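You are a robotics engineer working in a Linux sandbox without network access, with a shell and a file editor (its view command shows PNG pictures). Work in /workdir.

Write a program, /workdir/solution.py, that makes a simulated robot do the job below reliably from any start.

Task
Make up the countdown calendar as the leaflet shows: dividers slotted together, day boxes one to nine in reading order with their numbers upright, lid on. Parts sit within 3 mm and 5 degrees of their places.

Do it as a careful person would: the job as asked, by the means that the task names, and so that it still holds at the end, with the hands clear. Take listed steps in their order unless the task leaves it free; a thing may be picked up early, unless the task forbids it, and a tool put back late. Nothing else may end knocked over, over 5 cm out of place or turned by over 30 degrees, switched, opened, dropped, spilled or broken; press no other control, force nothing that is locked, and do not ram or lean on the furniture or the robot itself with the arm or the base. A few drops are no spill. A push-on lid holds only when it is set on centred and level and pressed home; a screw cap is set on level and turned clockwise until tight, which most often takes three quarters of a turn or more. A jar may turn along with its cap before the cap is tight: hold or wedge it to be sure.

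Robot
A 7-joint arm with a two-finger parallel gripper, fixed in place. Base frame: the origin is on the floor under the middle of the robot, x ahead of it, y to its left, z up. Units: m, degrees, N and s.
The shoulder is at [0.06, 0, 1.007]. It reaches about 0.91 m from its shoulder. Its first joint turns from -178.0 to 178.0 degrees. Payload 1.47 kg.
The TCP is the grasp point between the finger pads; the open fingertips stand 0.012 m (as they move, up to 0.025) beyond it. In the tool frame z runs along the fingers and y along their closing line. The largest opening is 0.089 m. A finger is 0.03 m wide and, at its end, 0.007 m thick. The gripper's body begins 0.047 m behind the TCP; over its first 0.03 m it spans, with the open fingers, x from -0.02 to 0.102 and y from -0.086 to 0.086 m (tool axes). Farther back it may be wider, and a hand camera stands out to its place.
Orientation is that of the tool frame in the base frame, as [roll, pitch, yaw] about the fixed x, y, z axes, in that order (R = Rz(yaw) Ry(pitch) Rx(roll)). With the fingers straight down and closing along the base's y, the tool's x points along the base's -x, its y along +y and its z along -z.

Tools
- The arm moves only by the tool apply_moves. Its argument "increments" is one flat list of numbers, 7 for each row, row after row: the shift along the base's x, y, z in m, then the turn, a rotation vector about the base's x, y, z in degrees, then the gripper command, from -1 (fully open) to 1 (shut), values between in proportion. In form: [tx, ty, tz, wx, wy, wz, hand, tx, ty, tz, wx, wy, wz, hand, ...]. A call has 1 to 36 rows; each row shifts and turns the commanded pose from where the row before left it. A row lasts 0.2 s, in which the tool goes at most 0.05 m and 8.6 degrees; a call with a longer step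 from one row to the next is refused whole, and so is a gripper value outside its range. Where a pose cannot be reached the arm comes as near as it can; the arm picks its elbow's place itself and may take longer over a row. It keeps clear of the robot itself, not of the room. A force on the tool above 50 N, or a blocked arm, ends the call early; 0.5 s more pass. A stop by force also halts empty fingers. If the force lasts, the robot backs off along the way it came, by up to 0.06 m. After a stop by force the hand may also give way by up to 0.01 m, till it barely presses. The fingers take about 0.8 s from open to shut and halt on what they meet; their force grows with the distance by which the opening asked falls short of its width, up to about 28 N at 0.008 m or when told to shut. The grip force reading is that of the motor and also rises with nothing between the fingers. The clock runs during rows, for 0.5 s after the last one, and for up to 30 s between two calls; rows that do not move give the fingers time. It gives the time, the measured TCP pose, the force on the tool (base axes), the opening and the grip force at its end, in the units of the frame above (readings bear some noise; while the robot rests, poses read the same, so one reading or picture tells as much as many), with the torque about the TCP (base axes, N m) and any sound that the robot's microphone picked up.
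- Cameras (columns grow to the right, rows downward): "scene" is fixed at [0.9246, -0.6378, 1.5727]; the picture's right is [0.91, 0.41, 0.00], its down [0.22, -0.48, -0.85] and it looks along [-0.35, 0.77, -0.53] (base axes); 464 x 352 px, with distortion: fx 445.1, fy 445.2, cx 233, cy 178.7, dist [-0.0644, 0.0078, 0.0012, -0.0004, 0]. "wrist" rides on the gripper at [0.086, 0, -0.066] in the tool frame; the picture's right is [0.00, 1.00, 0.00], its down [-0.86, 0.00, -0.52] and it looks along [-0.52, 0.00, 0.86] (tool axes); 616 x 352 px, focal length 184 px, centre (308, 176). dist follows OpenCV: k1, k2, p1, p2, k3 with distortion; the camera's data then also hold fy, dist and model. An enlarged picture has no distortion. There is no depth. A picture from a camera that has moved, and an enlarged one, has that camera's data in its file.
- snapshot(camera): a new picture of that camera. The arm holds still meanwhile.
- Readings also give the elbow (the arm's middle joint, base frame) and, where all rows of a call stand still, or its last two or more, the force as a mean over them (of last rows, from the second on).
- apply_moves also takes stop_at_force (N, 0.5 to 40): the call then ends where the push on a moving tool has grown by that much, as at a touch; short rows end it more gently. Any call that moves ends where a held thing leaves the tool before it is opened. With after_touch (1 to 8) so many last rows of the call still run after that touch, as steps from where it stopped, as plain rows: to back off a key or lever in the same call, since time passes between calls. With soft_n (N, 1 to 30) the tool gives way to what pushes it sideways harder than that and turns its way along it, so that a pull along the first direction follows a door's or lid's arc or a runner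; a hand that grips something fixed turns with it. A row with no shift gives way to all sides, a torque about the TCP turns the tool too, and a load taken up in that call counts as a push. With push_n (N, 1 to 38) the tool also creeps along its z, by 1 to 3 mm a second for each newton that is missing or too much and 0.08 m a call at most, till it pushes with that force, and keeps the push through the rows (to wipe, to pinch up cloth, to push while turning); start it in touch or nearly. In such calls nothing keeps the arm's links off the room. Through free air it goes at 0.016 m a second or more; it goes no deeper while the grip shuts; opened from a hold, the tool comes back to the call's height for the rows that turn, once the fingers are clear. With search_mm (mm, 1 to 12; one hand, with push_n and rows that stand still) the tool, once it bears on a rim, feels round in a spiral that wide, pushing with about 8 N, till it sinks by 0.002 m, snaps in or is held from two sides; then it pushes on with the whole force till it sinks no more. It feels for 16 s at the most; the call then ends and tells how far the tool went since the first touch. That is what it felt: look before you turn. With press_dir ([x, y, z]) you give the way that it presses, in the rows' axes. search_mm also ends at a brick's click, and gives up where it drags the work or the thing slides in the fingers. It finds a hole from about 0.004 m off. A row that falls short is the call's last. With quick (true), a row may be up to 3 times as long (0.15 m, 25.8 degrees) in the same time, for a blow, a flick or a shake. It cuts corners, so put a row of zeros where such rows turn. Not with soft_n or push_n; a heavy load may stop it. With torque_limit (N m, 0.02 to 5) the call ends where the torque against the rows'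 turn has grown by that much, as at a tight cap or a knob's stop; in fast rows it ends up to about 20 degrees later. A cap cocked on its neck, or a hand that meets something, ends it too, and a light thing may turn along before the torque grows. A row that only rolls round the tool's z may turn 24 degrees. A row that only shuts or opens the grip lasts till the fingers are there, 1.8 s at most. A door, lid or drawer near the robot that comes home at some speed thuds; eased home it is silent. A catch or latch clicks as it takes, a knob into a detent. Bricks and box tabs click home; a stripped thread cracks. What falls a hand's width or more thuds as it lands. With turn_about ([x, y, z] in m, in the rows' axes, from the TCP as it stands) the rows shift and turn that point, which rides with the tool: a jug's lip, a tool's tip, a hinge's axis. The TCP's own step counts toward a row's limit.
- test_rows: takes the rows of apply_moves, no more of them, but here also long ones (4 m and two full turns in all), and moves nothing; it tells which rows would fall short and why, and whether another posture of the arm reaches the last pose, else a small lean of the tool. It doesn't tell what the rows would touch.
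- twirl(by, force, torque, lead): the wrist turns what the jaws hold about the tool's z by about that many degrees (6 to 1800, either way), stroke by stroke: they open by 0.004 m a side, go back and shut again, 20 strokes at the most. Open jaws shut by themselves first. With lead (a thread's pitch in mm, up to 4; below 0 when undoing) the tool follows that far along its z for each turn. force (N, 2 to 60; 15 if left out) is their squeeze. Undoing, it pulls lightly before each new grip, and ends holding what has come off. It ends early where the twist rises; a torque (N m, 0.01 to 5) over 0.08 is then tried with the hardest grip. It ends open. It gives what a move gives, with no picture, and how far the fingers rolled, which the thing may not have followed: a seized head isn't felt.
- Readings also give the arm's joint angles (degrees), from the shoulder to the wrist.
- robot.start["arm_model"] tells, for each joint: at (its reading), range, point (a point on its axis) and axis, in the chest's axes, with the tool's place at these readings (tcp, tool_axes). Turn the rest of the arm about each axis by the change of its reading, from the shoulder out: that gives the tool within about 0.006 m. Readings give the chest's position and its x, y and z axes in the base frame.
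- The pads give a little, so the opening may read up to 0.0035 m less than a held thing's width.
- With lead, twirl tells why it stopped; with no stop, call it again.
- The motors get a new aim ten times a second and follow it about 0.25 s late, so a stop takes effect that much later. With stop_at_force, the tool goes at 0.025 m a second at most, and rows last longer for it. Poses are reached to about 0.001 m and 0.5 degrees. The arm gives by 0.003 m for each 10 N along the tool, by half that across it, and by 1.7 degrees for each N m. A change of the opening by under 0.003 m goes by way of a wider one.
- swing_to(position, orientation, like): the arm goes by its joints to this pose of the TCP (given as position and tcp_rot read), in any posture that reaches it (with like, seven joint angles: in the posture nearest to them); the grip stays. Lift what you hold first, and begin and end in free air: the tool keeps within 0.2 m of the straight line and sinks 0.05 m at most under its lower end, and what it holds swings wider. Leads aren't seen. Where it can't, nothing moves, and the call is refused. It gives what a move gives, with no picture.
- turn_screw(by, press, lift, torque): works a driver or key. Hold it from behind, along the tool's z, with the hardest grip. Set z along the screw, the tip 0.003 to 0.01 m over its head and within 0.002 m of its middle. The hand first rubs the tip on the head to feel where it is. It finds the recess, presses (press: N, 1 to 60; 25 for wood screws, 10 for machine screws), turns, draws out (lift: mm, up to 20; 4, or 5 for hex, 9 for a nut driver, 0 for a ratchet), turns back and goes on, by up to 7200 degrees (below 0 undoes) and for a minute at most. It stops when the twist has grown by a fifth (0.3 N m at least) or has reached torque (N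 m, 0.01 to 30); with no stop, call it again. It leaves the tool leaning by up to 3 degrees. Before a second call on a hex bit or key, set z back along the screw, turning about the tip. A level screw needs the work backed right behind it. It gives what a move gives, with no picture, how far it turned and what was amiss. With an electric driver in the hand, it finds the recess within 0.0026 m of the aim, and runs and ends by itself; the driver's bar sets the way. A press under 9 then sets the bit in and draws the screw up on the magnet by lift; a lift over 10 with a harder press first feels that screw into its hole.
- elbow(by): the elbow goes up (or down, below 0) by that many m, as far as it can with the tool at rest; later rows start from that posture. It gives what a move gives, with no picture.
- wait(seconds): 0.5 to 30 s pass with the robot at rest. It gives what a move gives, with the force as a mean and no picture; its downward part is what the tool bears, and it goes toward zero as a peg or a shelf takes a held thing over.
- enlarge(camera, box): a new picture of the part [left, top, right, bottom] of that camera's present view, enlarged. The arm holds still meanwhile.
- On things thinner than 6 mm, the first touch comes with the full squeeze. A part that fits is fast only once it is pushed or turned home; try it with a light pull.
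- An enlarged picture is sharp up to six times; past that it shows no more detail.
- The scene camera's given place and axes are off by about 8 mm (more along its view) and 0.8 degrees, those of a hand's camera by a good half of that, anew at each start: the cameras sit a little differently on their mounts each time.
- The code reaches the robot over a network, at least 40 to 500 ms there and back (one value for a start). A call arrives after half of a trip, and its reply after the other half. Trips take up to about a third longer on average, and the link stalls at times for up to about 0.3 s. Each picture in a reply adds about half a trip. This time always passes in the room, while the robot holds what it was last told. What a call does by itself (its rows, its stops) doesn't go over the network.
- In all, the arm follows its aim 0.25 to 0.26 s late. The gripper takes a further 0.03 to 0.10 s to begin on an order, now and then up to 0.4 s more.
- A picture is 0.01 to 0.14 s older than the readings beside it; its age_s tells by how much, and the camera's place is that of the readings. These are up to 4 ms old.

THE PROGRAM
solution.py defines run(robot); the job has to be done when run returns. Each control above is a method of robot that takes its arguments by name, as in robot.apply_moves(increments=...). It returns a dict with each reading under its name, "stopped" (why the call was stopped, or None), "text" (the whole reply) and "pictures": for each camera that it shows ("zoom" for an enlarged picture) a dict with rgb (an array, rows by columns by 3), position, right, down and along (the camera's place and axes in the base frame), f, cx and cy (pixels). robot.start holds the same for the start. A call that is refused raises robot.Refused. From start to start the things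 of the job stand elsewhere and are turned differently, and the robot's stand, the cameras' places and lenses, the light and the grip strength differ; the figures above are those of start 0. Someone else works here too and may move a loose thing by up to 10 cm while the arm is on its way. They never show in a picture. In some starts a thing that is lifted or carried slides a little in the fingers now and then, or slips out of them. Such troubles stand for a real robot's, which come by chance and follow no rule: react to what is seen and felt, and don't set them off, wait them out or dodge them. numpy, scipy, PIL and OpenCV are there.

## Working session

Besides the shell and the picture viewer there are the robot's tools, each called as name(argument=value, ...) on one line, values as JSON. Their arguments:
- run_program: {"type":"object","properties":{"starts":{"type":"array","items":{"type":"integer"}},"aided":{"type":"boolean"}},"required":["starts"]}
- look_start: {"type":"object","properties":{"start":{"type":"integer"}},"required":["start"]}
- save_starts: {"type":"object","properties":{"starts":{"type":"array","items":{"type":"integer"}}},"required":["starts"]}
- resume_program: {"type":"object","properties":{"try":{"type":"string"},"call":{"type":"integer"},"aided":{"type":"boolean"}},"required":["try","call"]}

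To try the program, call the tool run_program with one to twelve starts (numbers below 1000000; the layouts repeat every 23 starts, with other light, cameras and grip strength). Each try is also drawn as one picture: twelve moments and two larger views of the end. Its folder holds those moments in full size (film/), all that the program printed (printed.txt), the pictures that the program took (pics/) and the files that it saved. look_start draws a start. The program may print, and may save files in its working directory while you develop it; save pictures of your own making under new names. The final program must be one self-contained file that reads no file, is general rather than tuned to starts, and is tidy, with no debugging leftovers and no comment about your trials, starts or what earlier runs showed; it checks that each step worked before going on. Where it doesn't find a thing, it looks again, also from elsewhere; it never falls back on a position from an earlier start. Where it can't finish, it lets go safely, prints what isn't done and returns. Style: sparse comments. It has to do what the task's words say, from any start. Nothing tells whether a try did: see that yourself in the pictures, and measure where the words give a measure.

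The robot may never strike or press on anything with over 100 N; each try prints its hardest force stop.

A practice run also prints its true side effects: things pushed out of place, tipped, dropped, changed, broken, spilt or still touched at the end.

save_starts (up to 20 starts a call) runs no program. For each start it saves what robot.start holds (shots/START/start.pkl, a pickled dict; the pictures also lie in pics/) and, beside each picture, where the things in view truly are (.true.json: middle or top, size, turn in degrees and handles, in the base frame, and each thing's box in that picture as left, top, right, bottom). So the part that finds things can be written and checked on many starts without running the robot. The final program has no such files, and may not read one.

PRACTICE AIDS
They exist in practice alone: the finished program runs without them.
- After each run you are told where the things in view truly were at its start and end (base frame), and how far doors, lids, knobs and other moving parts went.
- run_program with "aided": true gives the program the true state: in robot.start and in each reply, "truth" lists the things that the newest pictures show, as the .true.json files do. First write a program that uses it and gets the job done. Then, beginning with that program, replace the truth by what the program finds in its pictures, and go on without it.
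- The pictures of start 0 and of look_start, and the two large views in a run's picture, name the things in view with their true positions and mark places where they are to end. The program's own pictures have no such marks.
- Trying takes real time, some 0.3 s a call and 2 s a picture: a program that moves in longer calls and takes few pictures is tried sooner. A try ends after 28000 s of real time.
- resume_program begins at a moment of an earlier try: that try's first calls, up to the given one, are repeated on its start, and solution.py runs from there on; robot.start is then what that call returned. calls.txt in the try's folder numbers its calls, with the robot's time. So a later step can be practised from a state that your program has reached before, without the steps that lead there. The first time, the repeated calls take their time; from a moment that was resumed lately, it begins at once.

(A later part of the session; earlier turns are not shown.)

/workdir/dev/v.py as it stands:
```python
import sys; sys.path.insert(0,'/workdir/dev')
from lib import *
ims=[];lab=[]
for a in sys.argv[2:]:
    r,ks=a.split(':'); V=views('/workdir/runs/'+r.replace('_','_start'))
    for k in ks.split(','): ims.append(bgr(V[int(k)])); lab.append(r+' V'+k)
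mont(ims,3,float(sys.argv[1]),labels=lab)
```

run_program(starts=[56,57,58,59,60,61,62,63,64,65,66,67], aided=true)

```text
start 56: the program ran to its end; ended at 1335 s after 746 calls; force stops 0; side effects: none; picture: runs/032_start56/film.png
truly, at the start (base frame, m): calendar case middle [0.373, 0.333, 0.779], turned -53.0 degrees; divider middle [0.187, 0.59, 0.771], turned -45.0 degrees; divider middle [0.244, 0.647, 0.771], turned -45.0 degrees; divider middle [0.159, 0.562, 0.771], turned -45.0 degrees; divider middle [0.216, 0.619, 0.771], turned -45.0 degrees; day box middle [0.407, 0.096, 0.77], turned -132.0 degrees; day box middle [0.031, 0.749, 0.762], turned -133.0 degrees; day box middle [0.526, 0.4, 0.77], turned 1.0 degrees; day box middle [0.094, 0.438, 0.77], turned -113.0 degrees; day box middle [0.544, 0.11, 0.77], turned -138.0 degrees; day box middle [0.245, 0.247, 0.77], turned -3.0 degrees; day box middle [0.017, 0.576, 0.77], turned 17.0 degrees; day box middle [0.429, 0.501, 0.77], turned 86.0 degrees; day box middle [-0.043, 0.631, 0.768], turned 99.0 degrees; calendar lid middle [0.64, 0.252, 0.76], turned -109.0 degrees; card stand middle [0.202, 0.605, 0.758], turned -45.0 degrees
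truly, at the end (base frame, m): calendar case middle [0.374, 0.333, 0.779], turned -53.0 degrees; divider middle [0.394, 0.348, 0.773], turned -53.0 degrees; divider middle [0.355, 0.318, 0.773], turned -53.0 degrees; divider middle [0.359, 0.353, 0.773], turned -143.0 degrees; divider middle [0.389, 0.314, 0.773], turned -143.0 degrees; day box middle [0.384, 0.402, 0.778], turned -53.0 degrees; day box middle [0.414, 0.363, 0.778], turned -53.0 degrees; day box middle [0.445, 0.324, 0.778], turned -52.0 degrees; day box middle [0.343, 0.372, 0.778], turned -53.0 degrees; day box middle [0.374, 0.334, 0.778], turned -53.0 degrees; day box middle [0.405, 0.292, 0.778], turned -53.0 degrees; day box middle [0.305, 0.342, 0.778], turned -53.0 degrees; day box middle [0.334, 0.302, 0.778], turned -52.0 degrees; day box middle [0.365, 0.263, 0.778], turned -52.0 degrees; calendar lid middle [0.375, 0.333, 0.816], turned -53.0 degrees; project board middle [0.308, 0.407, 0.744], turned -45.0 degrees
day box 2 slipped out of the fingers
day box 4 slipped out of the fingers
the lid slipped out of the fingers
the lid slipped out of the fingers
The calendar is made up.

start 57: the program ran to its end; ended at 1342 s after 838 calls; force stops 0; side effects: none; picture: runs/032_start57/film.png
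truly, at the start (base frame, m): calendar case middle [0.332, 0.397, 0.779], turned 126.0 degrees; divider middle [0.258, 0.587, 0.771], turned -44.0 degrees; divider middle [0.314, 0.644, 0.771], turned -44.0 degrees; divider middle [0.23, 0.558, 0.771], turned -44.0 degrees; divider middle [0.286, 0.616, 0.771], turned -44.0 degrees; day box middle [0.403, 0.148, 0.769], turned 4.0 degrees; day box middle [0.171, 0.684, 0.77], turned 49.0 degrees; day box middle [0.453, 0.54, 0.77], turned 146.0 degrees; day box middle [0.502, 0.333, 0.77], turned 37.0 degrees; day box middle [0.499, 0.117, 0.77], turned -131.0 degrees; day box middle [0.584, 0.403, 0.77], turned 71.0 degrees; day box middle [0.077, 0.508, 0.77], turned 69.0 degrees; day box middle [0.594, 0.096, 0.77], turned 174.0 degrees; day box middle [0.124, 0.77, 0.762], turned -75.0 degrees; calendar lid middle [0.713, 0.218, 0.76], turned -83.0 degrees; project board middle [0.38, 0.404, 0.744], turned -44.0 degrees
truly, at the end (base frame, m): calendar case middle [0.327, 0.392, 0.779], turned 127.0 degrees; divider middle [0.307, 0.377, 0.773], turned -54.0 degrees; divider middle [0.347, 0.406, 0.773], turned -53.0 degrees; divider middle [0.342, 0.372, 0.773], turned -143.0 degrees; divider middle [0.312, 0.412, 0.773], turned -143.0 degrees; day box middle [0.316, 0.323, 0.778], turned 127.0 degrees; day box middle [0.287, 0.362, 0.778], turned 128.0 degrees; day box middle [0.258, 0.402, 0.778], turned 127.0 degrees; day box middle [0.357, 0.351, 0.778], turned 127.0 degrees; day box middle [0.326, 0.392, 0.778], turned 127.0 degrees; day box middle [0.297, 0.432, 0.778], turned 127.0 degrees; day box middle [0.397, 0.382, 0.778], turned 127.0 degrees; day box middle [0.367, 0.421, 0.778], turned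 129.0 degrees; day box middle [0.337, 0.461, 0.778], turned 126.0 degrees; calendar lid middle [0.328, 0.392, 0.816], turned -53.0 degrees; project board middle [0.38, 0.404, 0.744], turned -44.0 degrees
a grey divider has to be grasped anew
day box 4 is no longer where it was seen
The calendar is made up.

start 58: the program ran to its end; ended at 916 s after 591 calls; force stops 0; side effects: none; picture: runs/032_start58/film.png
truly, at the start (base frame, m): calendar case middle [0.364, 0.466, 0.779], turned 142.0 degrees; divider middle [0.258, 0.661, 0.771], turned -45.0 degrees; divider middle [0.315, 0.718, 0.771], turned -45.0 degrees; divider middle [0.23, 0.633, 0.771], turned -45.0 degrees; divider middle [0.286, 0.689, 0.771], turned -45.0 degrees; day box middle [0.467, 0.247, 0.77], turned -38.0 degrees; day box middle [0.016, 0.647, 0.77], turned 134.0 degrees; day box middle [0.431, 0.318, 0.77], turned 81.0 degrees; day box middle [0.183, 0.479, 0.77], turned -164.0 degrees; day box middle [0.612, 0.369, 0.77], turned -141.0 degrees; day box middle [0.478, 0.638, 0.767], turned -118.0 degrees; day box middle [0.083, 0.549, 0.77], turned 18.0 degrees; day box middle [0.607, 0.473, 0.77], turned -46.0 degrees; day box middle [0.11, 0.655, 0.77], turned -90.0 degrees; calendar lid middle [0.653, 0.242, 0.76], turned -134.0 degrees; project board middle [0.378, 0.477, 0.744], turned -45.0 degrees
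truly, at the end (base frame, m): calendar case middle [0.363, 0.464, 0.779], turned 142.0 degrees; divider middle [0.348, 0.444, 0.773], turned -38.0 degrees; divider middle [0.378, 0.483, 0.773], turned -38.0 degrees; divider middle [0.383, 0.449, 0.773], turned -128.0 degrees; divider middle [0.343, 0.48, 0.773], turned -128.0 degrees; day box middle [0.371, 0.394, 0.778], turned 142.0 degrees; day box middle [0.332, 0.424, 0.778], turned 142.0 degrees; day box middle [0.292, 0.456, 0.778], turned 142.0 degrees; day box middle [0.401, 0.432, 0.778], turned 142.0 degrees; day box middle [0.364, 0.464, 0.778], turned 141.0 degrees; day box middle [0.324, 0.496, 0.778], turned 142.0 degrees; day box middle [0.434, 0.472, 0.778], turned 141.0 degrees; day box middle [0.395, 0.504, 0.778], turned 141.0 degrees; day box middle [0.355, 0.533, 0.778], turned 142.0 degrees; calendar lid middle [0.364, 0.464, 0.816], turned -38.0 degrees; project board middle [0.378, 0.477, 0.744], turned -45.0 degrees
The calendar is made up.

start 59: the program ran to its end; ended at 898 s after 570 calls; force stops 0; side effects: none; picture: runs/032_start59/film.png
truly, at the start (base frame, m): calendar case middle [0.428, 0.385, 0.779], turned -45.0 degrees; divider middle [0.293, 0.555, 0.771], turned -45.0 degrees; divider middle [0.35, 0.612, 0.771], turned -45.0 degrees; divider middle [0.265, 0.527, 0.771], turned -45.0 degrees; divider middle [0.322, 0.583, 0.771], turned -45.0 degrees; day box middle [0.454, 0.178, 0.77], turned 77.0 degrees; day box middle [0.107, 0.54, 0.77], turned 9.0 degrees; day box middle [0.54, 0.269, 0.77], turned -74.0 degrees; day box middle [0.307, 0.298, 0.77], turned 163.0 degrees; day box middle [0.617, 0.067, 0.77], turned 91.0 degrees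; day box middle [0.615, 0.435, 0.762], turned -43.0 degrees; day box middle [0.152, 0.472, 0.77], turned -71.0 degrees; day box middle [0.381, 0.226, 0.77], turned -72.0 degrees; day box middle [0.376, 0.732, 0.762], turned -83.0 degrees; calendar lid middle [0.716, 0.178, 0.76], turned -134.0 degrees
truly, at the end (base frame, m): calendar case middle [0.429, 0.385, 0.779], turned -45.0 degrees; divider middle [0.446, 0.403, 0.773], turned -45.0 degrees; divider middle [0.411, 0.368, 0.773], turned -45.0 degrees; divider middle [0.411, 0.403, 0.773], turned -135.0 degrees; divider middle [0.447, 0.368, 0.773], turned -135.0 degrees; day box middle [0.428, 0.456, 0.778], turned -46.0 degrees; day box middle [0.463, 0.422, 0.778], turned -45.0 degrees; day box middle [0.499, 0.385, 0.778], turned -45.0 degrees; day box middle [0.392, 0.421, 0.778], turned -45.0 degrees; day box middle [0.429, 0.385, 0.778], turned -45.0 degrees; day box middle [0.465, 0.349, 0.778], turned -45.0 degrees; day box middle [0.359, 0.386, 0.778], turned -45.0 degrees; day box middle [0.394, 0.35, 0.778], turned -45.0 degrees; day box middle [0.429, 0.315, 0.778], turned -45.0 degrees; calendar lid middle [0.43, 0.385, 0.816], turned -45.0 degrees; project board middle [0.414, 0.371, 0.744], turned -45.0 degrees
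The calendar is made up.

start 60: the program ran to its end; ended at 987 s after 590 calls; force stops 0; side effects: none; picture: runs/032_start60/film.png
truly, at the start (base frame, m): calendar case middle [0.47, 0.271, 0.779], turned -44.0 degrees; divider middle [0.334, 0.439, 0.771], turned -44.0 degrees; divider middle [0.39, 0.496, 0.771], turned -44.0 degrees; divider middle [0.306, 0.411, 0.771], turned -44.0 degrees; divider middle [0.362, 0.468, 0.771], turned -44.0 degrees; day box middle [0.414, 0.148, 0.77], turned 34.0 degrees; day box middle [0.405, 0.595, 0.762], turned -77.0 degrees; day box middle [0.62, -0.08, 0.77], turned -109.0 degrees; day box middle [0.249, 0.307, 0.77], turned 140.0 degrees; day box middle [0.542, 0.005, 0.77], turned 126.0 degrees; day box middle [0.663, 0.294, 0.768], turned 89.0 degrees; day box middle [0.123, 0.428, 0.77], turned 41.0 degrees; day box middle [0.449, 0.077, 0.77], turned 158.0 degrees; day box middle [0.172, 0.502, 0.77], turned 169.0 degrees; calendar lid middle [0.734, 0.041, 0.76], turned 0.0 degrees; project board middle [0.456, 0.256, 0.744], turned -44.0 degrees
truly, at the end (base frame, m): calendar case middle [0.47, 0.271, 0.779], turned -45.0 degrees; divider middle [0.488, 0.289, 0.773], turned 136.0 degrees; divider middle [0.452, 0.253, 0.773], turned 136.0 degrees; divider middle [0.452, 0.288, 0.773], turned -135.0 degrees; divider middle [0.488, 0.253, 0.773], turned -134.0 degrees; day box middle [0.469, 0.341, 0.778], turned -44.0 degrees; day box middle [0.506, 0.307, 0.778], turned -45.0 degrees; day box middle [0.541, 0.272, 0.778], turned -44.0 degrees; day box middle [0.433, 0.305, 0.778], turned -45.0 degrees; day box middle [0.471, 0.271, 0.778], turned -44.0 degrees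; day box middle [0.506, 0.236, 0.778], turned -47.0 degrees; day box middle [0.4, 0.27, 0.778], turned -45.0 degrees; day box middle [0.434, 0.235, 0.778], turned -45.0 degrees; day box middle [0.471, 0.201, 0.778], turned -44.0 degrees; calendar lid middle [0.469, 0.271, 0.816], turned -45.0 degrees; project board middle [0.456, 0.256, 0.744], turned -44.0 degrees
The calendar is made up.

start 61: the program ran to its end; ended at 896 s after 575 calls; force stops 0; side effects: none; picture: runs/032_start61/film.png
truly, at the start (base frame, m): calendar case middle [0.538, 0.067, 0.779], turned -88.0 degrees; divider middle [0.556, 0.283, 0.771], turned -88.0 degrees; divider middle [0.636, 0.285, 0.771], turned -88.0 degrees; divider middle [0.516, 0.281, 0.771], turned -88.0 degrees; divider middle [0.596, 0.284, 0.771], turned -88.0 degrees; day box middle [0.462, -0.086, 0.77], turned 116.0 degrees; day box middle [0.4, 0.469, 0.768], turned 111.0 degrees; day box middle [0.367, 0.13, 0.77], turned 166.0 degrees; day box middle [0.377, 0.243, 0.77], turned -2.0 degrees; day box middle [0.432, -0.195, 0.77], turned 148.0 degrees; day box middle [0.61, -0.09, 0.77], turned -134.0 degrees; day box middle [0.411, 0.33, 0.77], turned 73.0 degrees; day box middle [0.385, -0.019, 0.77], turned 62.0 degrees; day box middle [0.503, 0.453, 0.77], turned 16.0 degrees; calendar lid middle [0.606, -0.305, 0.76], turned -132.0 degrees; project board middle [0.518, 0.066, 0.744], turned -88.0 degrees
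truly, at the end (base frame, m): calendar case middle [0.541, 0.067, 0.779], turned -88.0 degrees; divider middle [0.566, 0.068, 0.773], turned -88.0 degrees; divider middle [0.516, 0.066, 0.773], turned -88.0 degrees; divider middle [0.54, 0.092, 0.773], turned -178.0 degrees; divider middle [0.542, 0.042, 0.773], turned -178.0 degrees; day box middle [0.591, 0.119, 0.778], turned -88.0 degrees; day box middle [0.591, 0.069, 0.778], turned -88.0 degrees; day box middle [0.594, 0.018, 0.778], turned -88.0 degrees; day box middle [0.539, 0.117, 0.778], turned -88.0 degrees; day box middle [0.541, 0.067, 0.778], turned -88.0 degrees; day box middle [0.542, 0.016, 0.778], turned -88.0 degrees; day box middle [0.489, 0.115, 0.778], turned -88.0 degrees; day box middle [0.491, 0.064, 0.778], turned -88.0 degrees; day box middle [0.492, 0.014, 0.778], turned -88.0 degrees; calendar lid middle [0.542, 0.066, 0.816], turned -88.0 degrees; project board middle [0.518, 0.066, 0.744], turned -88.0 degrees
The calendar is made up.

start 62: the program ran to its end; ended at 1012 s after 566 calls; force stops 0; side effects: none; picture: runs/032_start62/film.png
truly, at the start (base frame, m): calendar case middle [0.39, 0.429, 0.779], turned 27.0 degrees; divider middle [0.223, 0.555, 0.771], turned -45.0 degrees; divider middle [0.279, 0.612, 0.771], turned -45.0 degrees; divider middle [0.194, 0.527, 0.771], turned -45.0 degrees; divider middle [0.251, 0.583, 0.771], turned -45.0 degrees; day box middle [0.457, 0.148, 0.77], turned 66.0 degrees; day box middle [0.006, 0.494, 0.77], turned -98.0 degrees; day box middle [0.496, 0.058, 0.77], turned 23.0 degrees; day box middle [0.165, 0.325, 0.77], turned 113.0 degrees; day box middle [0.261, 0.271, 0.77], turned -81.0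 degrees; day box middle [0.57, 0.395, 0.767], turned -35.0 degrees; day box middle [0.044, 0.666, 0.766], turned -21.0 degrees; day box middle [0.448, 0.24, 0.77], turned 72.0 degrees; day box middle [0.141, 0.681, 0.77], turned -177.0 degrees; calendar lid middle [0.683, 0.235, 0.76], turned 75.0 degrees; card stand middle [0.237, 0.569, 0.758], turned -45.0 degrees
truly, at the end (base frame, m): calendar case middle [0.39, 0.43, 0.779], turned 26.0 degrees; divider middle [0.379, 0.452, 0.773], turned -153.0 degrees; divider middle [0.401, 0.408, 0.773], turned -154.0 degrees; divider middle [0.368, 0.419, 0.773], turned -64.0 degrees; divider middle [0.413, 0.441, 0.773], turned -64.0 degrees; day box middle [0.322, 0.453, 0.778], turned 26.0 degrees; day box middle [0.368, 0.474, 0.778], turned 27.0 degrees; day box middle [0.413, 0.498, 0.778], turned 26.0 degrees; day box middle [0.344, 0.407, 0.778], turned 26.0 degrees; day box middle [0.389, 0.43, 0.778], turned 27.0 degrees; day box middle [0.435, 0.452, 0.778], turned 26.0 degrees; day box middle [0.367, 0.362, 0.778], turned 27.0 degrees; day box middle [0.413, 0.385, 0.778], turned 26.0 degrees; day box middle [0.458, 0.407, 0.778], turned 26.0 degrees; calendar lid middle [0.39, 0.429, 0.816], turned -154.0 degrees; project board middle [0.343, 0.371, 0.744], turned -45.0 degrees
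The calendar is made up.

start 63: the program ran to its end; ended at 887 s after 560 calls; force stops 0; side effects: none; picture: runs/032_start63/film.png
truly, at the start (base frame, m): calendar case middle [0.534, 0.209, 0.779], turned -45.0 degrees; divider middle [0.4, 0.378, 0.771], turned -45.0 degrees; divider middle [0.456, 0.435, 0.771], turned -45.0 degrees; divider middle [0.371, 0.35, 0.771], turned -45.0 degrees; divider middle [0.428, 0.407, 0.771], turned -45.0 degrees; day box middle [0.389, 0.089, 0.769], turned -97.0 degrees; day box middle [0.364, 0.518, 0.77], turned 178.0 degrees; day box middle [0.733, 0.197, 0.77], turned 33.0 degrees; day box middle [0.571, 0.391, 0.768], turned -117.0 degrees; day box middle [0.686, -0.184, 0.77], turned 66.0 degrees; day box middle [0.679, 0.274, 0.769], turned 34.0 degrees; day box middle [0.212, 0.407, 0.77], turned -92.0 degrees; day box middle [0.465, 0.044, 0.77], turned -36.0 degrees; day box middle [0.247, 0.508, 0.767], turned -91.0 degrees; calendar lid middle [0.798, 0.038, 0.76], turned 149.0 degrees; card stand middle [0.414, 0.392, 0.758], turned -45.0 degrees
truly, at the end (base frame, m): calendar case middle [0.535, 0.208, 0.779], turned -45.0 degrees; divider middle [0.553, 0.226, 0.773], turned 135.0 degrees; divider middle [0.517, 0.191, 0.773], turned 135.0 degrees; divider middle [0.517, 0.226, 0.773], turned -135.0 degrees; divider middle [0.553, 0.191, 0.773], turned -135.0 degrees; day box middle [0.534, 0.279, 0.778], turned -45.0 degrees; day box middle [0.571, 0.245, 0.778], turned -45.0 degrees; day box middle [0.605, 0.209, 0.778], turned -45.0 degrees; day box middle [0.498, 0.244, 0.778], turned -45.0 degrees; day box middle [0.535, 0.208, 0.778], turned -45.0 degrees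; day box middle [0.571, 0.172, 0.778], turned -45.0 degrees; day box middle [0.464, 0.208, 0.778], turned -45.0 degrees; day box middle [0.499, 0.174, 0.778], turned -45.0 degrees; day box middle [0.535, 0.138, 0.778], turned -45.0 degrees; calendar lid middle [0.535, 0.208, 0.816], turned 135.0 degrees; project board middle [0.52, 0.194, 0.744], turned -45.0 degrees
The calendar is made up.

start 64: the program ran to its end; ended at 988 s after 599 calls; force stops 0; side effects: none; picture: runs/032_start64/film.png
truly, at the start (base frame, m): calendar case middle [0.353, 0.567, 0.779], turned -39.0 degrees; divider middle [0.186, 0.663, 0.771], turned -44.0 degrees; divider middle [0.242, 0.72, 0.771], turned -44.0 degrees; divider middle [0.158, 0.634, 0.771], turned -44.0 degrees; divider middle [0.214, 0.691, 0.771], turned -44.0 degrees; day box middle [0.481, 0.42, 0.77], turned 176.0 degrees; day box middle [-0.011, 0.592, 0.77], turned -176.0 degrees; day box middle [0.415, 0.367, 0.77], turned -176.0 degrees; day box middle [0.03, 0.511, 0.768], turned -59.0 degrees; day box middle [0.294, 0.356, 0.77], turned 48.0 degrees; day box middle [0.167, 0.407, 0.77], turned -70.0 degrees; day box middle [0.001, 0.701, 0.77], turned 41.0 degrees; day box middle [0.506, 0.137, 0.77], turned 93.0 degrees; day box middle [0.116, 0.471, 0.77], turned 18.0 degrees; calendar lid middle [0.633, 0.309, 0.76], turned -83.0 degrees; project board middle [0.309, 0.48, 0.744], turned -44.0 degrees
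truly, at the end (base frame, m): calendar case middle [0.354, 0.567, 0.779], turned -39.0 degrees; divider middle [0.37, 0.586, 0.773], turned -39.0 degrees; divider middle [0.338, 0.547, 0.773], turned -39.0 degrees; divider middle [0.335, 0.582, 0.773], turned -129.0 degrees; divider middle [0.373, 0.551, 0.773], turned -129.0 degrees; day box middle [0.345, 0.637, 0.778], turned -39.0 degrees; day box middle [0.386, 0.605, 0.778], turned -39.0 degrees; day box middle [0.424, 0.575, 0.778], turned -39.0 degrees; day box middle [0.315, 0.599, 0.778], turned -39.0 degrees; day box middle [0.354, 0.568, 0.778], turned -39.0 degrees; day box middle [0.393, 0.535, 0.778], turned -39.0 degrees; day box middle [0.285, 0.56, 0.778], turned -39.0 degrees; day box middle [0.323, 0.526, 0.778], turned -39.0 degrees; day box middle [0.36, 0.496, 0.778], turned -39.0 degrees; calendar lid middle [0.355, 0.566, 0.816], turned -39.0 degrees; project board middle [0.309, 0.48, 0.744], turned -44.0 degrees
The calendar is made up.

start 65: the program ran to its end; ended at 9012 s after 6168 calls; force stops 0; side effects: none; picture: runs/032_start65/film.png
truly, at the start (base frame, m): calendar case middle [0.38, 0.391, 0.779], turned -131.0 degrees; divider middle [0.293, 0.626, 0.771], turned -45.0 degrees; divider middle [0.35, 0.682, 0.771], turned -45.0 degrees; divider middle [0.265, 0.598, 0.771], turned -45.0 degrees; divider middle [0.322, 0.654, 0.771], turned -45.0 degrees; day box middle [0.511, 0.199, 0.77], turned 87.0 degrees; day box middle [0.211, 0.422, 0.77], turned 69.0 degrees; day box middle [0.472, 0.489, 0.77], turned 104.0 degrees; day box middle [0.072, 0.666, 0.769], turned -163.0 degrees; day box middle [0.533, 0.076, 0.768], turned -126.0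 degrees; day box middle [0.528, 0.327, 0.77], turned -29.0 degrees; day box middle [0.16, 0.684, 0.77], turned 43.0 degrees; day box middle [0.44, 0.245, 0.77], turned -120.0 degrees; day box middle [0.241, 0.762, 0.77], turned -82.0 degrees; calendar lid middle [0.72, 0.28, 0.76], turned -73.0 degrees; project board middle [0.414, 0.442, 0.744], turned -45.0 degrees
truly, at the end (base frame, m): calendar case middle [0.376, 0.39, 0.779], turned -130.0 degrees; divider middle [0.395, 0.373, 0.773], turned -130.0 degrees; divider middle [0.357, 0.406, 0.773], turned -130.0 degrees; divider middle [0.392, 0.409, 0.773], turned -40.0 degrees; divider middle [0.36, 0.371, 0.773], turned -40.0 degrees; day box middle [0.594, 0.243, 0.77], turned 113.0 degrees; day box middle [0.268, 0.508, 0.77], turned -41.0 degrees; day box middle [0.614, 0.171, 0.77], turned 117.0 degrees; day box middle [0.204, 0.503, 0.77], turned 166.0 degrees; day box middle [0.258, 0.456, 0.77], turned -36.0 degrees; day box middle [0.527, 0.327, 0.77], turned -29.0 degrees; day box middle [0.16, 0.684, 0.77], turned 43.0 degrees; day box middle [0.44, 0.245, 0.77], turned -120.0 degrees; day box middle [0.241, 0.762, 0.77], turned -82.0 degrees; calendar lid middle [0.72, 0.28, 0.76], turned -73.0 degrees; project board middle [0.414, 0.441, 0.744], turned -45.0 degrees
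a grey divider has to be grasped anew
a grey divider has to be grasped anew
day box 1 has to be grasped anew
day box 1 has to be grasped anew
day box 1 has to be grasped anew
day box 1 has to be grasped anew
day box 1 has to be grasped anew
day box 1 has to be grasped anew
day box 1 has to be grasped anew
day box 1 has to be grasped anew
day box 1 has to be grasped anew
day box 1 has to be grasped anew
day box 2 has to be grasped anew
day box 2 has to be grasped anew
day box 2 has to be grasped anew
day box 2 has to be grasped anew
day box 2 has to be grasped anew
day box 2 has to be grasped anew
day box 2 has to be grasped anew
day box 2 has to be grasped anew
day box 2 has to be grasped anew
day box 2 has to be grasped anew
day box 3 has to be grasped anew
day box 3 has to be grasped anew
day box 3 has to be grasped anew
day box 3 has to be grasped anew
day box 3 has to be grasped anew
day box 3 has to be grasped anew
day box 3 has to be grasped anew
day box 3 has to be grasped anew
day box 3 has to be grasped anew
day box 3 has to be grasped anew
day box 4 has to be grasped anew
day box 4 has to be grasped anew
day box 4 has to be grasped anew
day box 4 has to be grasped anew
day box 4 has to be grasped anew
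day box 4 has to be grasped anew
day box 4 has to be grasped anew
day box 4 has to be grasped anew
day box 4 has to be grasped anew
day box 4 has to be grasped anew
day box 5 has to be grasped anew
day box 5 has to be grasped anew
day box 5 slipped out of the fingers
a move was stopped: the arm fell short
a move was stopped: the arm fell short
it found no way there; nothing moved
it found no way there; nothing moved
it found no way there; nothing moved
it found no way there; nothing moved
it found no way there; nothing moved
Setback: it found no way there; nothing moved
Not done: day box 1, day box 2, day box 3, day box 4, day box 5, day box 6, day box 7, day box 8, day box 9, the lid.

start 66: the program ran to its end; ended at 1057 s after 616 calls; force stops 0; side effects: none; picture: runs/032_start66/film.png
truly, at the start (base frame, m): calendar case middle [0.445, 0.492, 0.779], turned -53.0 degrees; divider middle [0.258, 0.59, 0.771], turned -45.0 degrees; divider middle [0.315, 0.647, 0.771], turned -45.0 degrees; divider middle [0.23, 0.562, 0.771], turned -45.0 degrees; divider middle [0.286, 0.619, 0.771], turned -45.0 degrees; day box middle [0.538, 0.248, 0.77], turned 168.0 degrees; day box middle [0.071, 0.506, 0.77], turned -78.0 degrees; day box middle [0.243, 0.328, 0.77], turned -20.0 degrees; day box middle [0.016, 0.612, 0.768], turned -158.0 degrees; day box middle [0.317, 0.259, 0.77], turned 130.0 degrees; day box middle [0.631, 0.145, 0.77], turned -137.0 degrees; day box middle [0.072, 0.679, 0.767], turned -55.0 degrees; day box middle [0.467, 0.317, 0.77], turned -28.0 degrees; day box middle [0.176, 0.687, 0.77], turned -18.0 degrees; calendar lid middle [0.714, 0.308, 0.76], turned 43.0 degrees; project board middle [0.378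, 0.407, 0.744], turned -45.0 degrees
truly, at the end (base frame, m): calendar case middle [0.449, 0.493, 0.779], turned -53.0 degrees; divider middle [0.469, 0.508, 0.773], turned -53.0 degrees; divider middle [0.428, 0.478, 0.773], turned -53.0 degrees; divider middle [0.434, 0.512, 0.773], turned -143.0 degrees; divider middle [0.463, 0.473, 0.773], turned -143.0 degrees; day box middle [0.458, 0.562, 0.778], turned -53.0 degrees; day box middle [0.489, 0.523, 0.778], turned -53.0 degrees; day box middle [0.519, 0.483, 0.778], turned -53.0 degrees; day box middle [0.419, 0.534, 0.778], turned -53.0 degrees; day box middle [0.449, 0.492, 0.778], turned -54.0 degrees; day box middle [0.479, 0.453, 0.778], turned -53.0 degrees; day box middle [0.377, 0.503, 0.778], turned -54.0 degrees; day box middle [0.409, 0.462, 0.778], turned -53.0 degrees; day box middle [0.438, 0.424, 0.778], turned -53.0 degrees; calendar lid middle [0.449, 0.492, 0.816], turned 127.0 degrees; project board middle [0.379, 0.407, 0.744], turned -45.0 degrees
day box 5 slipped out of the fingers
The calendar is made up.

start 67: the program ran to its end; ended at 952 s after 593 calls; force stops 0; side effects: none; picture: runs/032_start67/film.png
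truly, at the start (base frame, m): calendar case middle [0.564, 0.115, 0.779], turned 7.0 degrees; divider middle [0.55, 0.335, 0.771], turned -90.0 degrees; divider middle [0.63, 0.335, 0.771], turned -90.0 degrees; divider middle [0.51, 0.335, 0.771], turned -90.0 degrees; divider middle [0.59, 0.335, 0.771], turned -90.0 degrees; day box middle [0.478, -0.026, 0.77], turned 87.0 degrees; day box middle [0.488, 0.527, 0.768], turned -55.0 degrees; day box middle [0.375, 0.133, 0.77], turned -140.0 degrees; day box middle [0.596, 0.528, 0.768], turned 29.0 degrees; day box middle [0.362, -0.255, 0.77], turned -29.0 degrees; day box middle [0.452, -0.124, 0.77], turned -51.0 degrees; day box middle [0.452, 0.269, 0.77], turned 88.0 degrees; day box middle [0.351, 0.036, 0.77], turned -53.0 degrees; day box middle [0.383, 0.495, 0.77], turned 15.0 degrees; calendar lid middle [0.6, -0.193, 0.76], turned 158.0 degrees; card stand middle [0.57, 0.335, 0.758], turned -90.0 degrees
truly, at the end (base frame, m): calendar case middle [0.564, 0.115, 0.779], turned 7.0 degrees; divider middle [0.561, 0.14, 0.773], turned -173.0 degrees; divider middle [0.567, 0.089, 0.773], turned -173.0 degrees; divider middle [0.54, 0.111, 0.773], turned -83.0 degrees; divider middle [0.589, 0.117, 0.773], turned -83.0 degrees; day box middle [0.508, 0.158, 0.778], turned 7.0 degrees; day box middle [0.559, 0.165, 0.778], turned 7.0 degrees; day box middle [0.608, 0.171, 0.778], turned 7.0 degrees; day box middle [0.514, 0.108, 0.778], turned 7.0 degrees; day box middle [0.565, 0.116, 0.778], turned 7.0 degrees; day box middle [0.615, 0.122, 0.778], turned 7.0 degrees; day box middle [0.521, 0.059, 0.778], turned 7.0 degrees; day box middle [0.571, 0.065, 0.778], turned 7.0 degrees; day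 box middle [0.62, 0.07, 0.778], turned 7.0 degrees; calendar lid middle [0.565, 0.114, 0.816], turned -173.0 degrees; project board middle [0.505, 0.12, 0.744], turned -90.0 degrees
day box 4 has to be grasped anew
The calendar is made up.
```

```bash
cd /workdir; head -120 runs/032_start65/log.txt | sed 's/P(/(/g; s/^ *//' | cut -c1-160
```

```text
look_over V2
calibrate (379.6 390.8 809.4 y-40.8 t0.0) mount [86.4 0.9 -69.4] white [22.0 -140.7] board (412.8 440.8 747.4 y-46.0 t0.0) cpu15
label 0
label 0
label 0.902
find_label (379.6 390.8 809.4 y-130.8 t0.0)
== a brown divider call 24 view 12 t 57.7
find_rack True gbgb
locate (293.5 625.6 787.4 y-45.0 t0.0) ERR [0.5 -0.4 -0.6] yaw 0.0 tilt 0.0/0 sup 0.83 V12
choose_grasp 0 (0.0 0.0 5.5 y0.0 t0.0) 2
confirm (293.3 625.7 787.4 y-45.0 t0.0) ERR [0.3 -0.3 -0.6] yaw 0.0 tilt 0.0/0 sup 0.95 0.93 V13
pick (0.1 0.0 5.6 y0.0 t0.1) open 1.9
lower bears: part (-0.4 25.7 -20.0 y-0.1 t0.1) F [0.2 0.5 1.7]
thread in off seat (-0.4 0.7 -0.0 y-0.1 t0.1)
lies_flush True -1.2
seated True ERR [-0.4 -0.3 -66.8] yaw -0.8 tilt 0.0/0 sup 0.85 V14
== a brown divider call 60 view 15 t 120
find_rack True g-gb
locate (349.8 682.5 787.4 y-45.0 t0.0) ERR [-0.2 0.5 -0.6] yaw 0.0 tilt 0.0/0 sup 0.85 V15
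choose_grasp 18 (4.4 -0.4 5.1 y0.4 t10.8) 2
confirm (349.5 682.2 787.4 y-45.0 t0.0) ERR [-0.5 0.2 -0.6] yaw -0.0 tilt 0.0/0 sup 0.94 0.95 V16
pick (5.2 -0.0 4.7 y0.0 t9.9) open 2.1
lower bears: part (-0.9 -25.1 -20.1 y-0.1 t0.2) F [0.0 -0.1 1.9]
thread in off seat (-0.9 -0.1 -0.1 y-0.1 t0.2)
lies_flush True -1.4
seated True ERR [-38.1 32.6 -0.6] yaw 0.3 tilt 0.0/0 sup 0.91 V17
== a grey divider call 96 view 18 t 181
find_rack True g-g-
locate (266.7 599.3 787.4 y-45.0 t0.0) ERR [-0.3 0.3 -0.6] yaw 0.0 tilt 0.0/0 sup 0.91 V18
choose_grasp 0 (0.0 0.0 5.5 y0.0 t0.0) 2
confirm (266.6 599.2 787.4 y-44.8 t0.0) ERR [-0.4 0.2 -0.6] yaw 0.2 tilt 0.0/0 sup 0.98 0.99 V19
pick (-0.7 0.0 6.0 y0.0 t0.1) open 1.8
lower bears: part (-25.0 0.2 -7.3 y90.3 t0.1) F [0.1 -0.2 2.4]
thread CAUGHT off seat (0.2 -0.0 12.7 y0.3 t0.1)
caught_side [1.0 0.0 0.0]
lower bears: part (-25.4 0.2 -7.7 y89.9 t0.1) F [-0.8 0.7 2.1]
thread CAUGHT off seat (0.2 0.4 12.3 y-0.1 t0.1)
caught_side [1.0 0.0 0.0]
lower bears: part (-24.8 -0.1 -7.5 y89.9 t0.0) F [-0.3 -0.6 2.4]
thread CAUGHT off seat (-0.1 -0.2 12.5 y-0.1 t0.0)
caught_side [1.0 0.0 0.0]
lower bears: part (-24.4 -2.8 -7.2 y90.1 t0.2) F [2.5 0.4 2.0]
thread CAUGHT off seat (-2.8 -0.6 12.8 y0.1 t0.2)
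caught_side [-1.0 0.0 0.0]
lower bears: part (-24.6 -0.4 -7.3 y90.1 t0.0) F [-0.5 -0.6 2.4]
thread CAUGHT off seat (-0.4 -0.4 12.7 y0.1 t0.0)
caught_side [1.0 0.0 0.0]
lower bears: part (-24.7 -0.5 -7.2 y89.8 t0.0) F [-0.6 -0.4 2.5]
thread CAUGHT off seat (-0.5 -0.3 12.8 y-0.2 t0.0)
caught_side [1.0 0.0 0.0]
lower bears: part (-25.5 0.3 -7.2 y90.0 t0.1) F [-0.4 -0.3 2.2]
thread CAUGHT off seat (0.3 0.5 12.8 y-0.0 t0.1)
caught_side [1.0 0.0 0.0]
lower bears: part (-25.1 0.3 -7.2 y90.0 t0.1) F [-0.2 -0.1 2.1]
thread CAUGHT off seat (0.3 0.1 12.8 y-0.0 t0.1)
caught_side [1.0 0.0 0.0]
lower bears: part (-25.0 -0.0 -7.1 y90.1 t0.1) F [-0.7 -0.4 2.4]
thread CAUGHT off seat (-0.0 -0.0 12.9 y0.1 t0.1)
caught_side [1.0 0.0 0.0]
lower bears: part (36.2 -37.3 46.6 y44.9 t0.2) F [0.1 0.1 1.8]
put_aside done (36.9 -36.9 46.9 y44.9 t0.3) slant 0 j7 -35.1 model -38.3
measure  moved None sup 0.53 V26
measure ERR [0.4 -0.3 -0.3] yaw -0.2 tilt 0.4/0 moved [0.1 -0.2 0.0] sup 0.90 V32
locate (323.3 395.7 843.7 y94.8 t0.4) ERR [0.4 -0.3 -0.3] yaw -0.2 tilt 0.4/0 sup 0.90 V32 cpu15
choose_grasp 0 (0.0 0.0 10.5 y180.0 t0.0) 2 tumbled slant 0 roll -38
confirm (323.3 395.7 843.7 y94.8 t0.4) ERR [0.4 -0.3 -0.3] yaw -0.2 tilt 0.4/0 sup 0.46 0.90 V32
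pick (0.5 0.0 11.4 y180.0 t0.2) open 2.1 cpu15
lower bears: part (-24.6 -1.1 33.8 y-90.1 t0.5) F [-0.2 -0.1 1.3]
thread CAUGHT off seat (1.1 0.4 53.8 y-0.1 t0.5)
caught_side [-1.0 0.0 0.0]
lower bears: part (-24.6 -0.1 34.1 y-90.0 t0.1) F [0.7 0.1 1.6]
thread CAUGHT off seat (0.1 0.4 54.1 y-0.0 t0.1)
caught_side [-1.0 0.0 0.0]
lower bears: part (-25.1 -0.6 34.0 y-89.7 t0.2) F [-0.4 -0.1 2.2]
thread CAUGHT off seat (0.6 -0.1 54.0 y0.3 t0.2)
caught_side [-1.0 0.0 0.0]
lower bears: part (-25.2 -0.3 33.6 y-89.7 t0.2) F [-0.1 0.2 1.9]
thread CAUGHT off seat (0.3 -0.2 53.6 y0.3 t0.2)
caught_side [-1.0 0.0 0.0]
lower bears: part (-25.4 -0.0 33.8 y-89.7 t0.2) F [-0.3 -0.0 2.3]
thread CAUGHT off seat (0.0 -0.4 53.8 y0.3 t0.2)
caught_side [-1.0 0.0 0.0]
lower bears: part (-24.9 -0.3 33.5 y-89.7 t0.1) F [-0.2 0.3 2.1]
thread CAUGHT off seat (0.3 0.1 53.5 y0.3 t0.1)
caught_side [-1.0 0.0 0.0]
lower bears: part (36.9 -37.5 33.9 y-135.2 t0.1) F [0.7 0.5 2.2]
put_aside done (37.1 -37.5 33.9 y-135.3 t0.3) slant 0 j7 -34.7 model -39.1
measure ERR [0.1 -6.0 -0.3] yaw -0.1 tilt 0.2/0 moved [0.3 0.7 0.1] sup 0.80 V38
locate (325.0 386.0 843.7 y94.9 t0.2) ERR [0.1 -6.0 -0.3] yaw -0.1 tilt 0.2/0 sup 0.80 V38
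choose_grasp 0 (0.0 0.0 10.5 y180.0 t0.0) 2 tumbled slant 0 roll -39
confirm (325.0 386.0 843.7 y94.9 t0.2) ERR [0.1 -6.0 -0.3] yaw -0.1 tilt 0.2/0 sup 0.49 0.80 V38
pick (0.1 -0.0 11.4 y180.0 t0.0) open 1.9
lower bears: part (-25.5 -0.1 33.7 y-90.0 t0.3) F [-0.6 0.2 2.1]
thread CAUGHT off seat (0.1 -0.5 53.7 y0.0 t0.3)
caught_side [-1.0 0.0 0.0]
lower bears: part (-24.9 -0.2 -19.8 y-89.9 t0.0) F [0.0 -0.4 2.1]
thread in off seat (0.2 0.1 0.2 y0.1 t0.0)
lies_flush True -1.4
seated True ERR [2.6 29.6 -0.6] yaw -89.8 tilt 0.0/0 sup 0.66 V39
== a grey divider call 411 view 40 t 684
find_rack True --g-
locate (323.3 655.9 787.4 y-45.0 t0.0) ERR [0.3 -0.1 -0.6] yaw 0.0 tilt 0.0/0 sup 0.66 V40
choose_grasp 0 (0.0 0.0 5.5 y0.0 t0.0) 2
confirm (323.1 655.7 787.4 y-44.8 t0.0) ERR [0.1 -0.3 -0.6] yaw 0.2 tilt 0.0/0 sup 1.00 1.00 V41
pick (0.3 -0.0 5.9 y0.0 t0.1) open 2.2
lower bears: part (25.0 0.1 33.0 y90.0 t0.5) F [-0.0 0.2 1.4]
thread CAUGHT off seat (0.1 0.0 53.0 y-0.0 t0.5)
caught_side [1.0 0.0 0.0]
lower bears: part (24.5 0.4 33.7 y90.3 t0.1) F [-0.2 0.1 1.9]
thread CAUGHT off seat (0.4 0.5 53.7 y0.3 t0.1)
caught_side [1.0 0.0 0.0]
lower bears: part (24.6 0.1 33.0 y89.7 t0.4) F [-0.3 0.3 1.6]
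thread CAUGHT off seat (0.1 0.4 53.0 y-0.3 t0.4)
caught_side [1.0 0.0 0.0]
lower bears: part (25.2 -0.3 33.6 y90.3 t0.3) F [0.5 0.2 1.7]
thread CAUGHT off seat (-0.3 -0.2 53.6 y0.3 t0.3)
caught_side [1.0 0.0 0.0]
lower bears: part (24.5 0.0 33.0 y89.9 t0.4) F [-0.1 0.0 1.9]
thread CAUGHT off seat (0.0 0.5 53.0 y-0.1 t0.4)
caught_side [1.0 0.0 0.0]
```

```bash
cd /workdir && sed -n '121,175p' runs/032_start65/log.txt | sed 's/P(/(/g; s/^ *//' | cut -c1-160; echo ...; grep -n 'slipped' runs/032_start65/log.txt | head -3; tail -32 runs/032_start65/log.txt | sed 's/P(/(/g; s/^ *//' | cut -c1-220
```

```text
lower bears: part (25.2 0.2 33.6 y90.0 t0.0) F [-0.1 -0.1 2.2]
thread CAUGHT off seat (0.2 -0.2 53.6 y0.0 t0.0)
caught_side [1.0 0.0 0.0]
lower bears: part (24.4 -0.0 33.3 y89.9 t0.4) F [-0.7 0.5 2.2]
thread CAUGHT off seat (-0.0 0.6 53.3 y-0.1 t0.4)
caught_side [1.0 0.0 0.0]
lower bears: part (24.6 0.5 -20.3 y89.9 t0.3) F [-0.2 0.3 2.1]
thread in off seat (0.5 0.4 -0.3 y-0.1 t0.3)
lies_flush True -1.3
seated True ERR [-28.7 -8.3 -0.6] yaw -89.8 tilt 0.0/0 sup 0.66 V44
== day box 1 call 520 view 45 t 834
locate (510.4 199.2 779.3 y87.3 t0.8) ERR [0.5 0.0 -0.5] yaw 0.3 tilt 0.8/0 sup 0.86 V45
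choose_grasp 0 (0.0 2.0 27.3 y90.0 t0.0) 12.8
confirm (510.4 199.4 779.7 y87.5 t0.4) ERR [0.5 0.3 -0.1] yaw 0.5 tilt 0.4/0 sup 0.87 0.79 V46
pick (-0.0 1.7 28.1 y89.8 t0.0) open 13
in_hand change [-0.8 -0.3 0.8] [0.2 1.5 0.5] ERR [0.5 -0.6 -1.5] yaw 0.3 tilt 1.6/0 sup 0.65 0.85 V48
lower bears: part (-48.9 49.1 31.0 y-0.3 t0.2) F [-0.2 0.2 1.9]
thread CAUGHT off seat (1.1 -0.9 53.0 y-0.3 t0.2)
caught_side [-1.0 1.0 0.0]
lower bears: part (-49.2 49.2 29.6 y-0.1 t0.2) F [-0.8 0.3 2.6]
thread CAUGHT off seat (0.8 -0.8 51.6 y-0.1 t0.2)
caught_side [-1.0 1.0 0.0]
lower bears: part (-49.0 49.8 29.4 y0.0 t0.3) F [0.0 -0.1 2.1]
thread CAUGHT off seat (1.0 -0.2 51.4 y0.0 t0.3)
caught_side [-1.0 0.0 0.0]
in_hand change [1.7 -2.3 -0.4] [-0.0 -6.3 0.3] ERR [0.4 -0.6 -1.1] yaw -0.1 tilt 6.2/7 sup 0.66 0.86 V50
lower bears: part (-49.2 49.0 31.2 y-0.1 t1.0) F [0.1 0.3 1.9]
thread CAUGHT off seat (0.8 -1.0 53.2 y-0.1 t1.0)
caught_side [0.0 1.0 0.0]
lower bears: part (-49.2 48.8 31.1 y-0.1 t0.4) F [0.1 -0.2 1.8]
thread CAUGHT off seat (0.8 -1.2 53.1 y-0.1 t0.4)
caught_side [-1.0 0.0 0.0]
lower bears: part (-49.7 48.7 30.9 y0.4 t0.4) F [0.4 0.7 2.0]
thread CAUGHT off seat (0.3 -1.3 52.9 y0.4 t0.4)
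caught_side [0.0 1.0 0.0]
in_hand change [1.2 -0.8 0.2] [-0.0 -2.7 0.3] ERR [-0.1 -0.5 -0.6] yaw -0.2 tilt 2.6/3 sup 0.65 0.83 V52
lower bears: part (-49.5 49.9 30.9 y-0.3 t0.4) F [-0.3 0.3 2.2]
thread CAUGHT off seat (0.5 -0.1 52.9 y-0.3 t0.4)
caught_side [0.0 1.0 0.0]
lower bears: part (-49.1 49.4 30.7 y0.0 t0.3) F [-0.1 0.1 2.4]
thread CAUGHT off seat (0.9 -0.6 52.7 y0.0 t0.3)
caught_side [1.0 1.0 0.0]
lower bears: part (-49.3 50.1 30.9 y0.0 t0.3) F [-0.3 0.0 2.1]
thread CAUGHT off seat (0.7 0.1 52.9 y0.0 t0.3)
caught_side [0.0 1.0 0.0]
lower bears: part (-17.1 256.3 -30.0 y-121.1 t1.8) F [-0.6 -0.1 1.7]
put_aside done (-16.9 256.2 -30.0 y-121.1 t1.7) slant 9 j7 9.6 model 5.42
locate (587.5 238.2 779.7 y109.4 t0.2) ERR [0.5 0.2 -0.1] yaw 0.4 tilt 0.2/0 sup 0.83 V56
choose_grasp 0 (0.0 2.0 27.3 y90.0 t0.0) 12.8
confirm (587.5 238.5 779.6 y109.4 t0.4) ERR [0.5 0.4 -0.2] yaw 0.4 tilt 0.4/0 sup 0.88 0.84 V57
pick (-0.0 2.7 27.6 y90.2 t0.1) open 12.9
in_hand change [-0.8 -0.3 0.5] [0.4 1.3 -0.1] ERR [0.5 -0.2 -1.5] yaw 0.2 tilt 1.4/1 sup 0.64 0.83 V59
lower bears: part (-47.6 48.6 31.1 y0.1 t0.3) F [-0.3 0.2 1.7]
thread CAUGHT off seat (2.4 -1.4 53.1 y0.1 t0.3)
caught_side [-1.0 1.0 0.0]
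...
1773:    lower RAISED Setback('day box 5 slipped out of the fingers') 
put_aside RAISED Setback('a move was stopped: the arm fell short') 
!! short 6139 make_up/put_aside (259.8 478.7 895.8 y148.3 t47.5) (260.6 479.0 898.7 y148.8 t47.5) (93.1 76 -42.1 29.9 175 -94.8 -73.4)
put_aside RAISED Setback('a move was stopped: the arm fell short') 
!! short 6140 make_up/put_aside (260.5 476.7 896.0 y147.8 t47.5) (266.8 497.0 898.6 y180.0 t48.0) (93.5 75.4 -42.1 31.3 175 -94.3 -73)
!! short 6141 make_up/put_aside/unwind (259.6 476.6 896.0 y147.3 t47.5) (260.5 476.7 1007.4 y147.8 t47.5) (92.5 76.5 -41.9 28.7 176 -95.9 -72.8)
!! short 6142 make_up/put_aside/unwind (259.5 474.3 896.4 y147.0 t47.5) (367.8 272.2 1087.5 y147.3 t47.5) (93.4 75.3 -42 31.6 175 -94.8 -72.4)
unwind RAISED Setback(Refused('it found no way there; nothing moved')) 
!! short 6143 make_up/put_aside (259.9 472.7 896.2 y145.9 t47.3) (266.8 497.0 898.6 y180.0 t48.0) (93 75.5 -41.8 31 176 -95.4 -71.7)
!! short 6144 make_up/put_aside/unwind (259.2 471.5 895.8 y145.4 t47.3) (259.9 472.7 1007.4 y145.9 t47.3) (92.9 75.6 -41.7 31 176 -95.7 -71.4)
!! short 6145 make_up/put_aside/unwind (259.0 469.3 897.0 y144.3 t47.1) (364.4 268.0 1086.9 y145.4 t47.3) (94.1 73.9 -41.9 34.6 176 -94.2 -70.3)
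unwind RAISED Setback(Refused('it found no way there; nothing moved')) 
!! short 6146 make_up/put_aside (259.6 468.2 896.5 y143.8 t47.1) (266.8 497.0 898.6 y180.0 t48.0) (93.7 74.3 -41.8 33.9 176 -94.7 -70.1)
!! short 6147 make_up/put_aside/unwind (259.9 467.0 896.5 y143.3 t47.1) (259.6 468.2 1007.4 y143.8 t47.1) (93.3 74.5 -41.7 33.3 176 -95.3 -69.8)
!! short 6148 make_up/put_aside/unwind (259.1 465.0 896.4 y142.9 t47.1) (361.3 264.6 1086.3 y143.3 t47.1) (93.9 73.9 -41.8 35 176 -94.8 -69.4)
unwind RAISED Setback(Refused('it found no way there; nothing moved')) 
!! short 6149 make_up/put_aside (259.4 463.5 897.0 y142.0 t47.1) (266.8 497.0 898.6 y180.0 t48.0) (93.7 73.9 -41.7 34.9 176 -95.2 -69)
!! short 6150 make_up/put_aside/unwind (259.4 462.7 897.0 y141.4 t46.7) (259.4 463.5 1007.4 y142.0 t47.1) (94 73.2 -41.7 36.2 176 -94.6 -68.4)
!! short 6151 make_up/put_aside/unwind (258.6 459.9 897.1 y140.6 t46.7) (358.3 262.4 1085.1 y141.4 t46.7) (94.4 72.6 -41.7 37.7 176 -94.3 -67.8)
unwind RAISED Setback(Refused('it found no way there; nothing moved')) 
!! short 6152 make_up/put_aside (258.8 459.0 896.6 y140.0 t47.1) (266.8 497.0 898.6 y180.0 t48.0) (94.6 72.6 -41.9 38 176 -94.3 -67.2)
!! short 6153 make_up/put_aside/unwind (259.4 458.0 896.8 y139.4 t47.1) (258.8 459.0 1007.4 y140.0 t47.1) (94.3 72.8 -41.8 37.6 176 -94.7 -66.9)
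!! short 6154 make_up/put_aside/unwind (258.7 455.8 896.5 y138.9 t47.1) (356.2 258.0 1086.1 y139.4 t47.1) (94.6 72.3 -41.8 38.9 176 -94.4 -66.5)
unwind RAISED Setback(Refused('it found no way there; nothing moved')) 
!! short 6155 make_up/put_aside (258.9 455.2 896.3 y138.1 t46.9) (266.8 497.0 898.6 y180.0 t48.0) (94.3 72.5 -41.7 38.4 176 -94.8 -65.9)
!! short 6156 make_up/put_aside/unwind (259.1 454.2 896.3 y137.6 t46.9) (258.9 455.2 1007.4 y138.1 t46.9) (94 72.6 -41.6 38 176 -95.2 -65.6)
!! short 6157 make_up/put_aside/unwind (258.7 452.3 896.2 y136.8 t46.8) (352.6 254.4 1085.5 y137.6 t46.9) (94.1 72.2 -41.4 38.9 176 -95.2 -65)
unwind RAISED Setback(Refused('it found no way there; nothing moved')) 
!! short 6158  (258.4 450.4 896.9 y136.2 t46.7) (258.7 452.3 747.4 y136.8 t46.8) (94.4 71.6 -41.3 40.2 176 -94.8 -64.5)
!! short 6160  (259.0 449.6 896.2 y135.6 t46.3) (258.4 450.4 908.9 y136.2 t46.7) (94.5 71.1 -41.1 41 176 -94.4 -64)
!! short 6161  (259.1 448.6 896.0 y135.1 t46.3) (259.0 449.6 931.2 y135.6 t46.3) (94.2 71.3 -40.9 40.7 176 -94.7 -63.7)
!! short 6162  (258.5 448.0 896.6 y134.6 t46.3) (259.1 448.6 987.4 y135.1 t46.3) (93.9 71.5 -40.8 40.1 176 -95.2 -63.3)
END calls 6162 views 507 cpu 402
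```

```bash
cd /workdir && python dev/v.py 0.75 032_65:18,19,20,21,22,23,33,39,42
```

```text
(no output)
```

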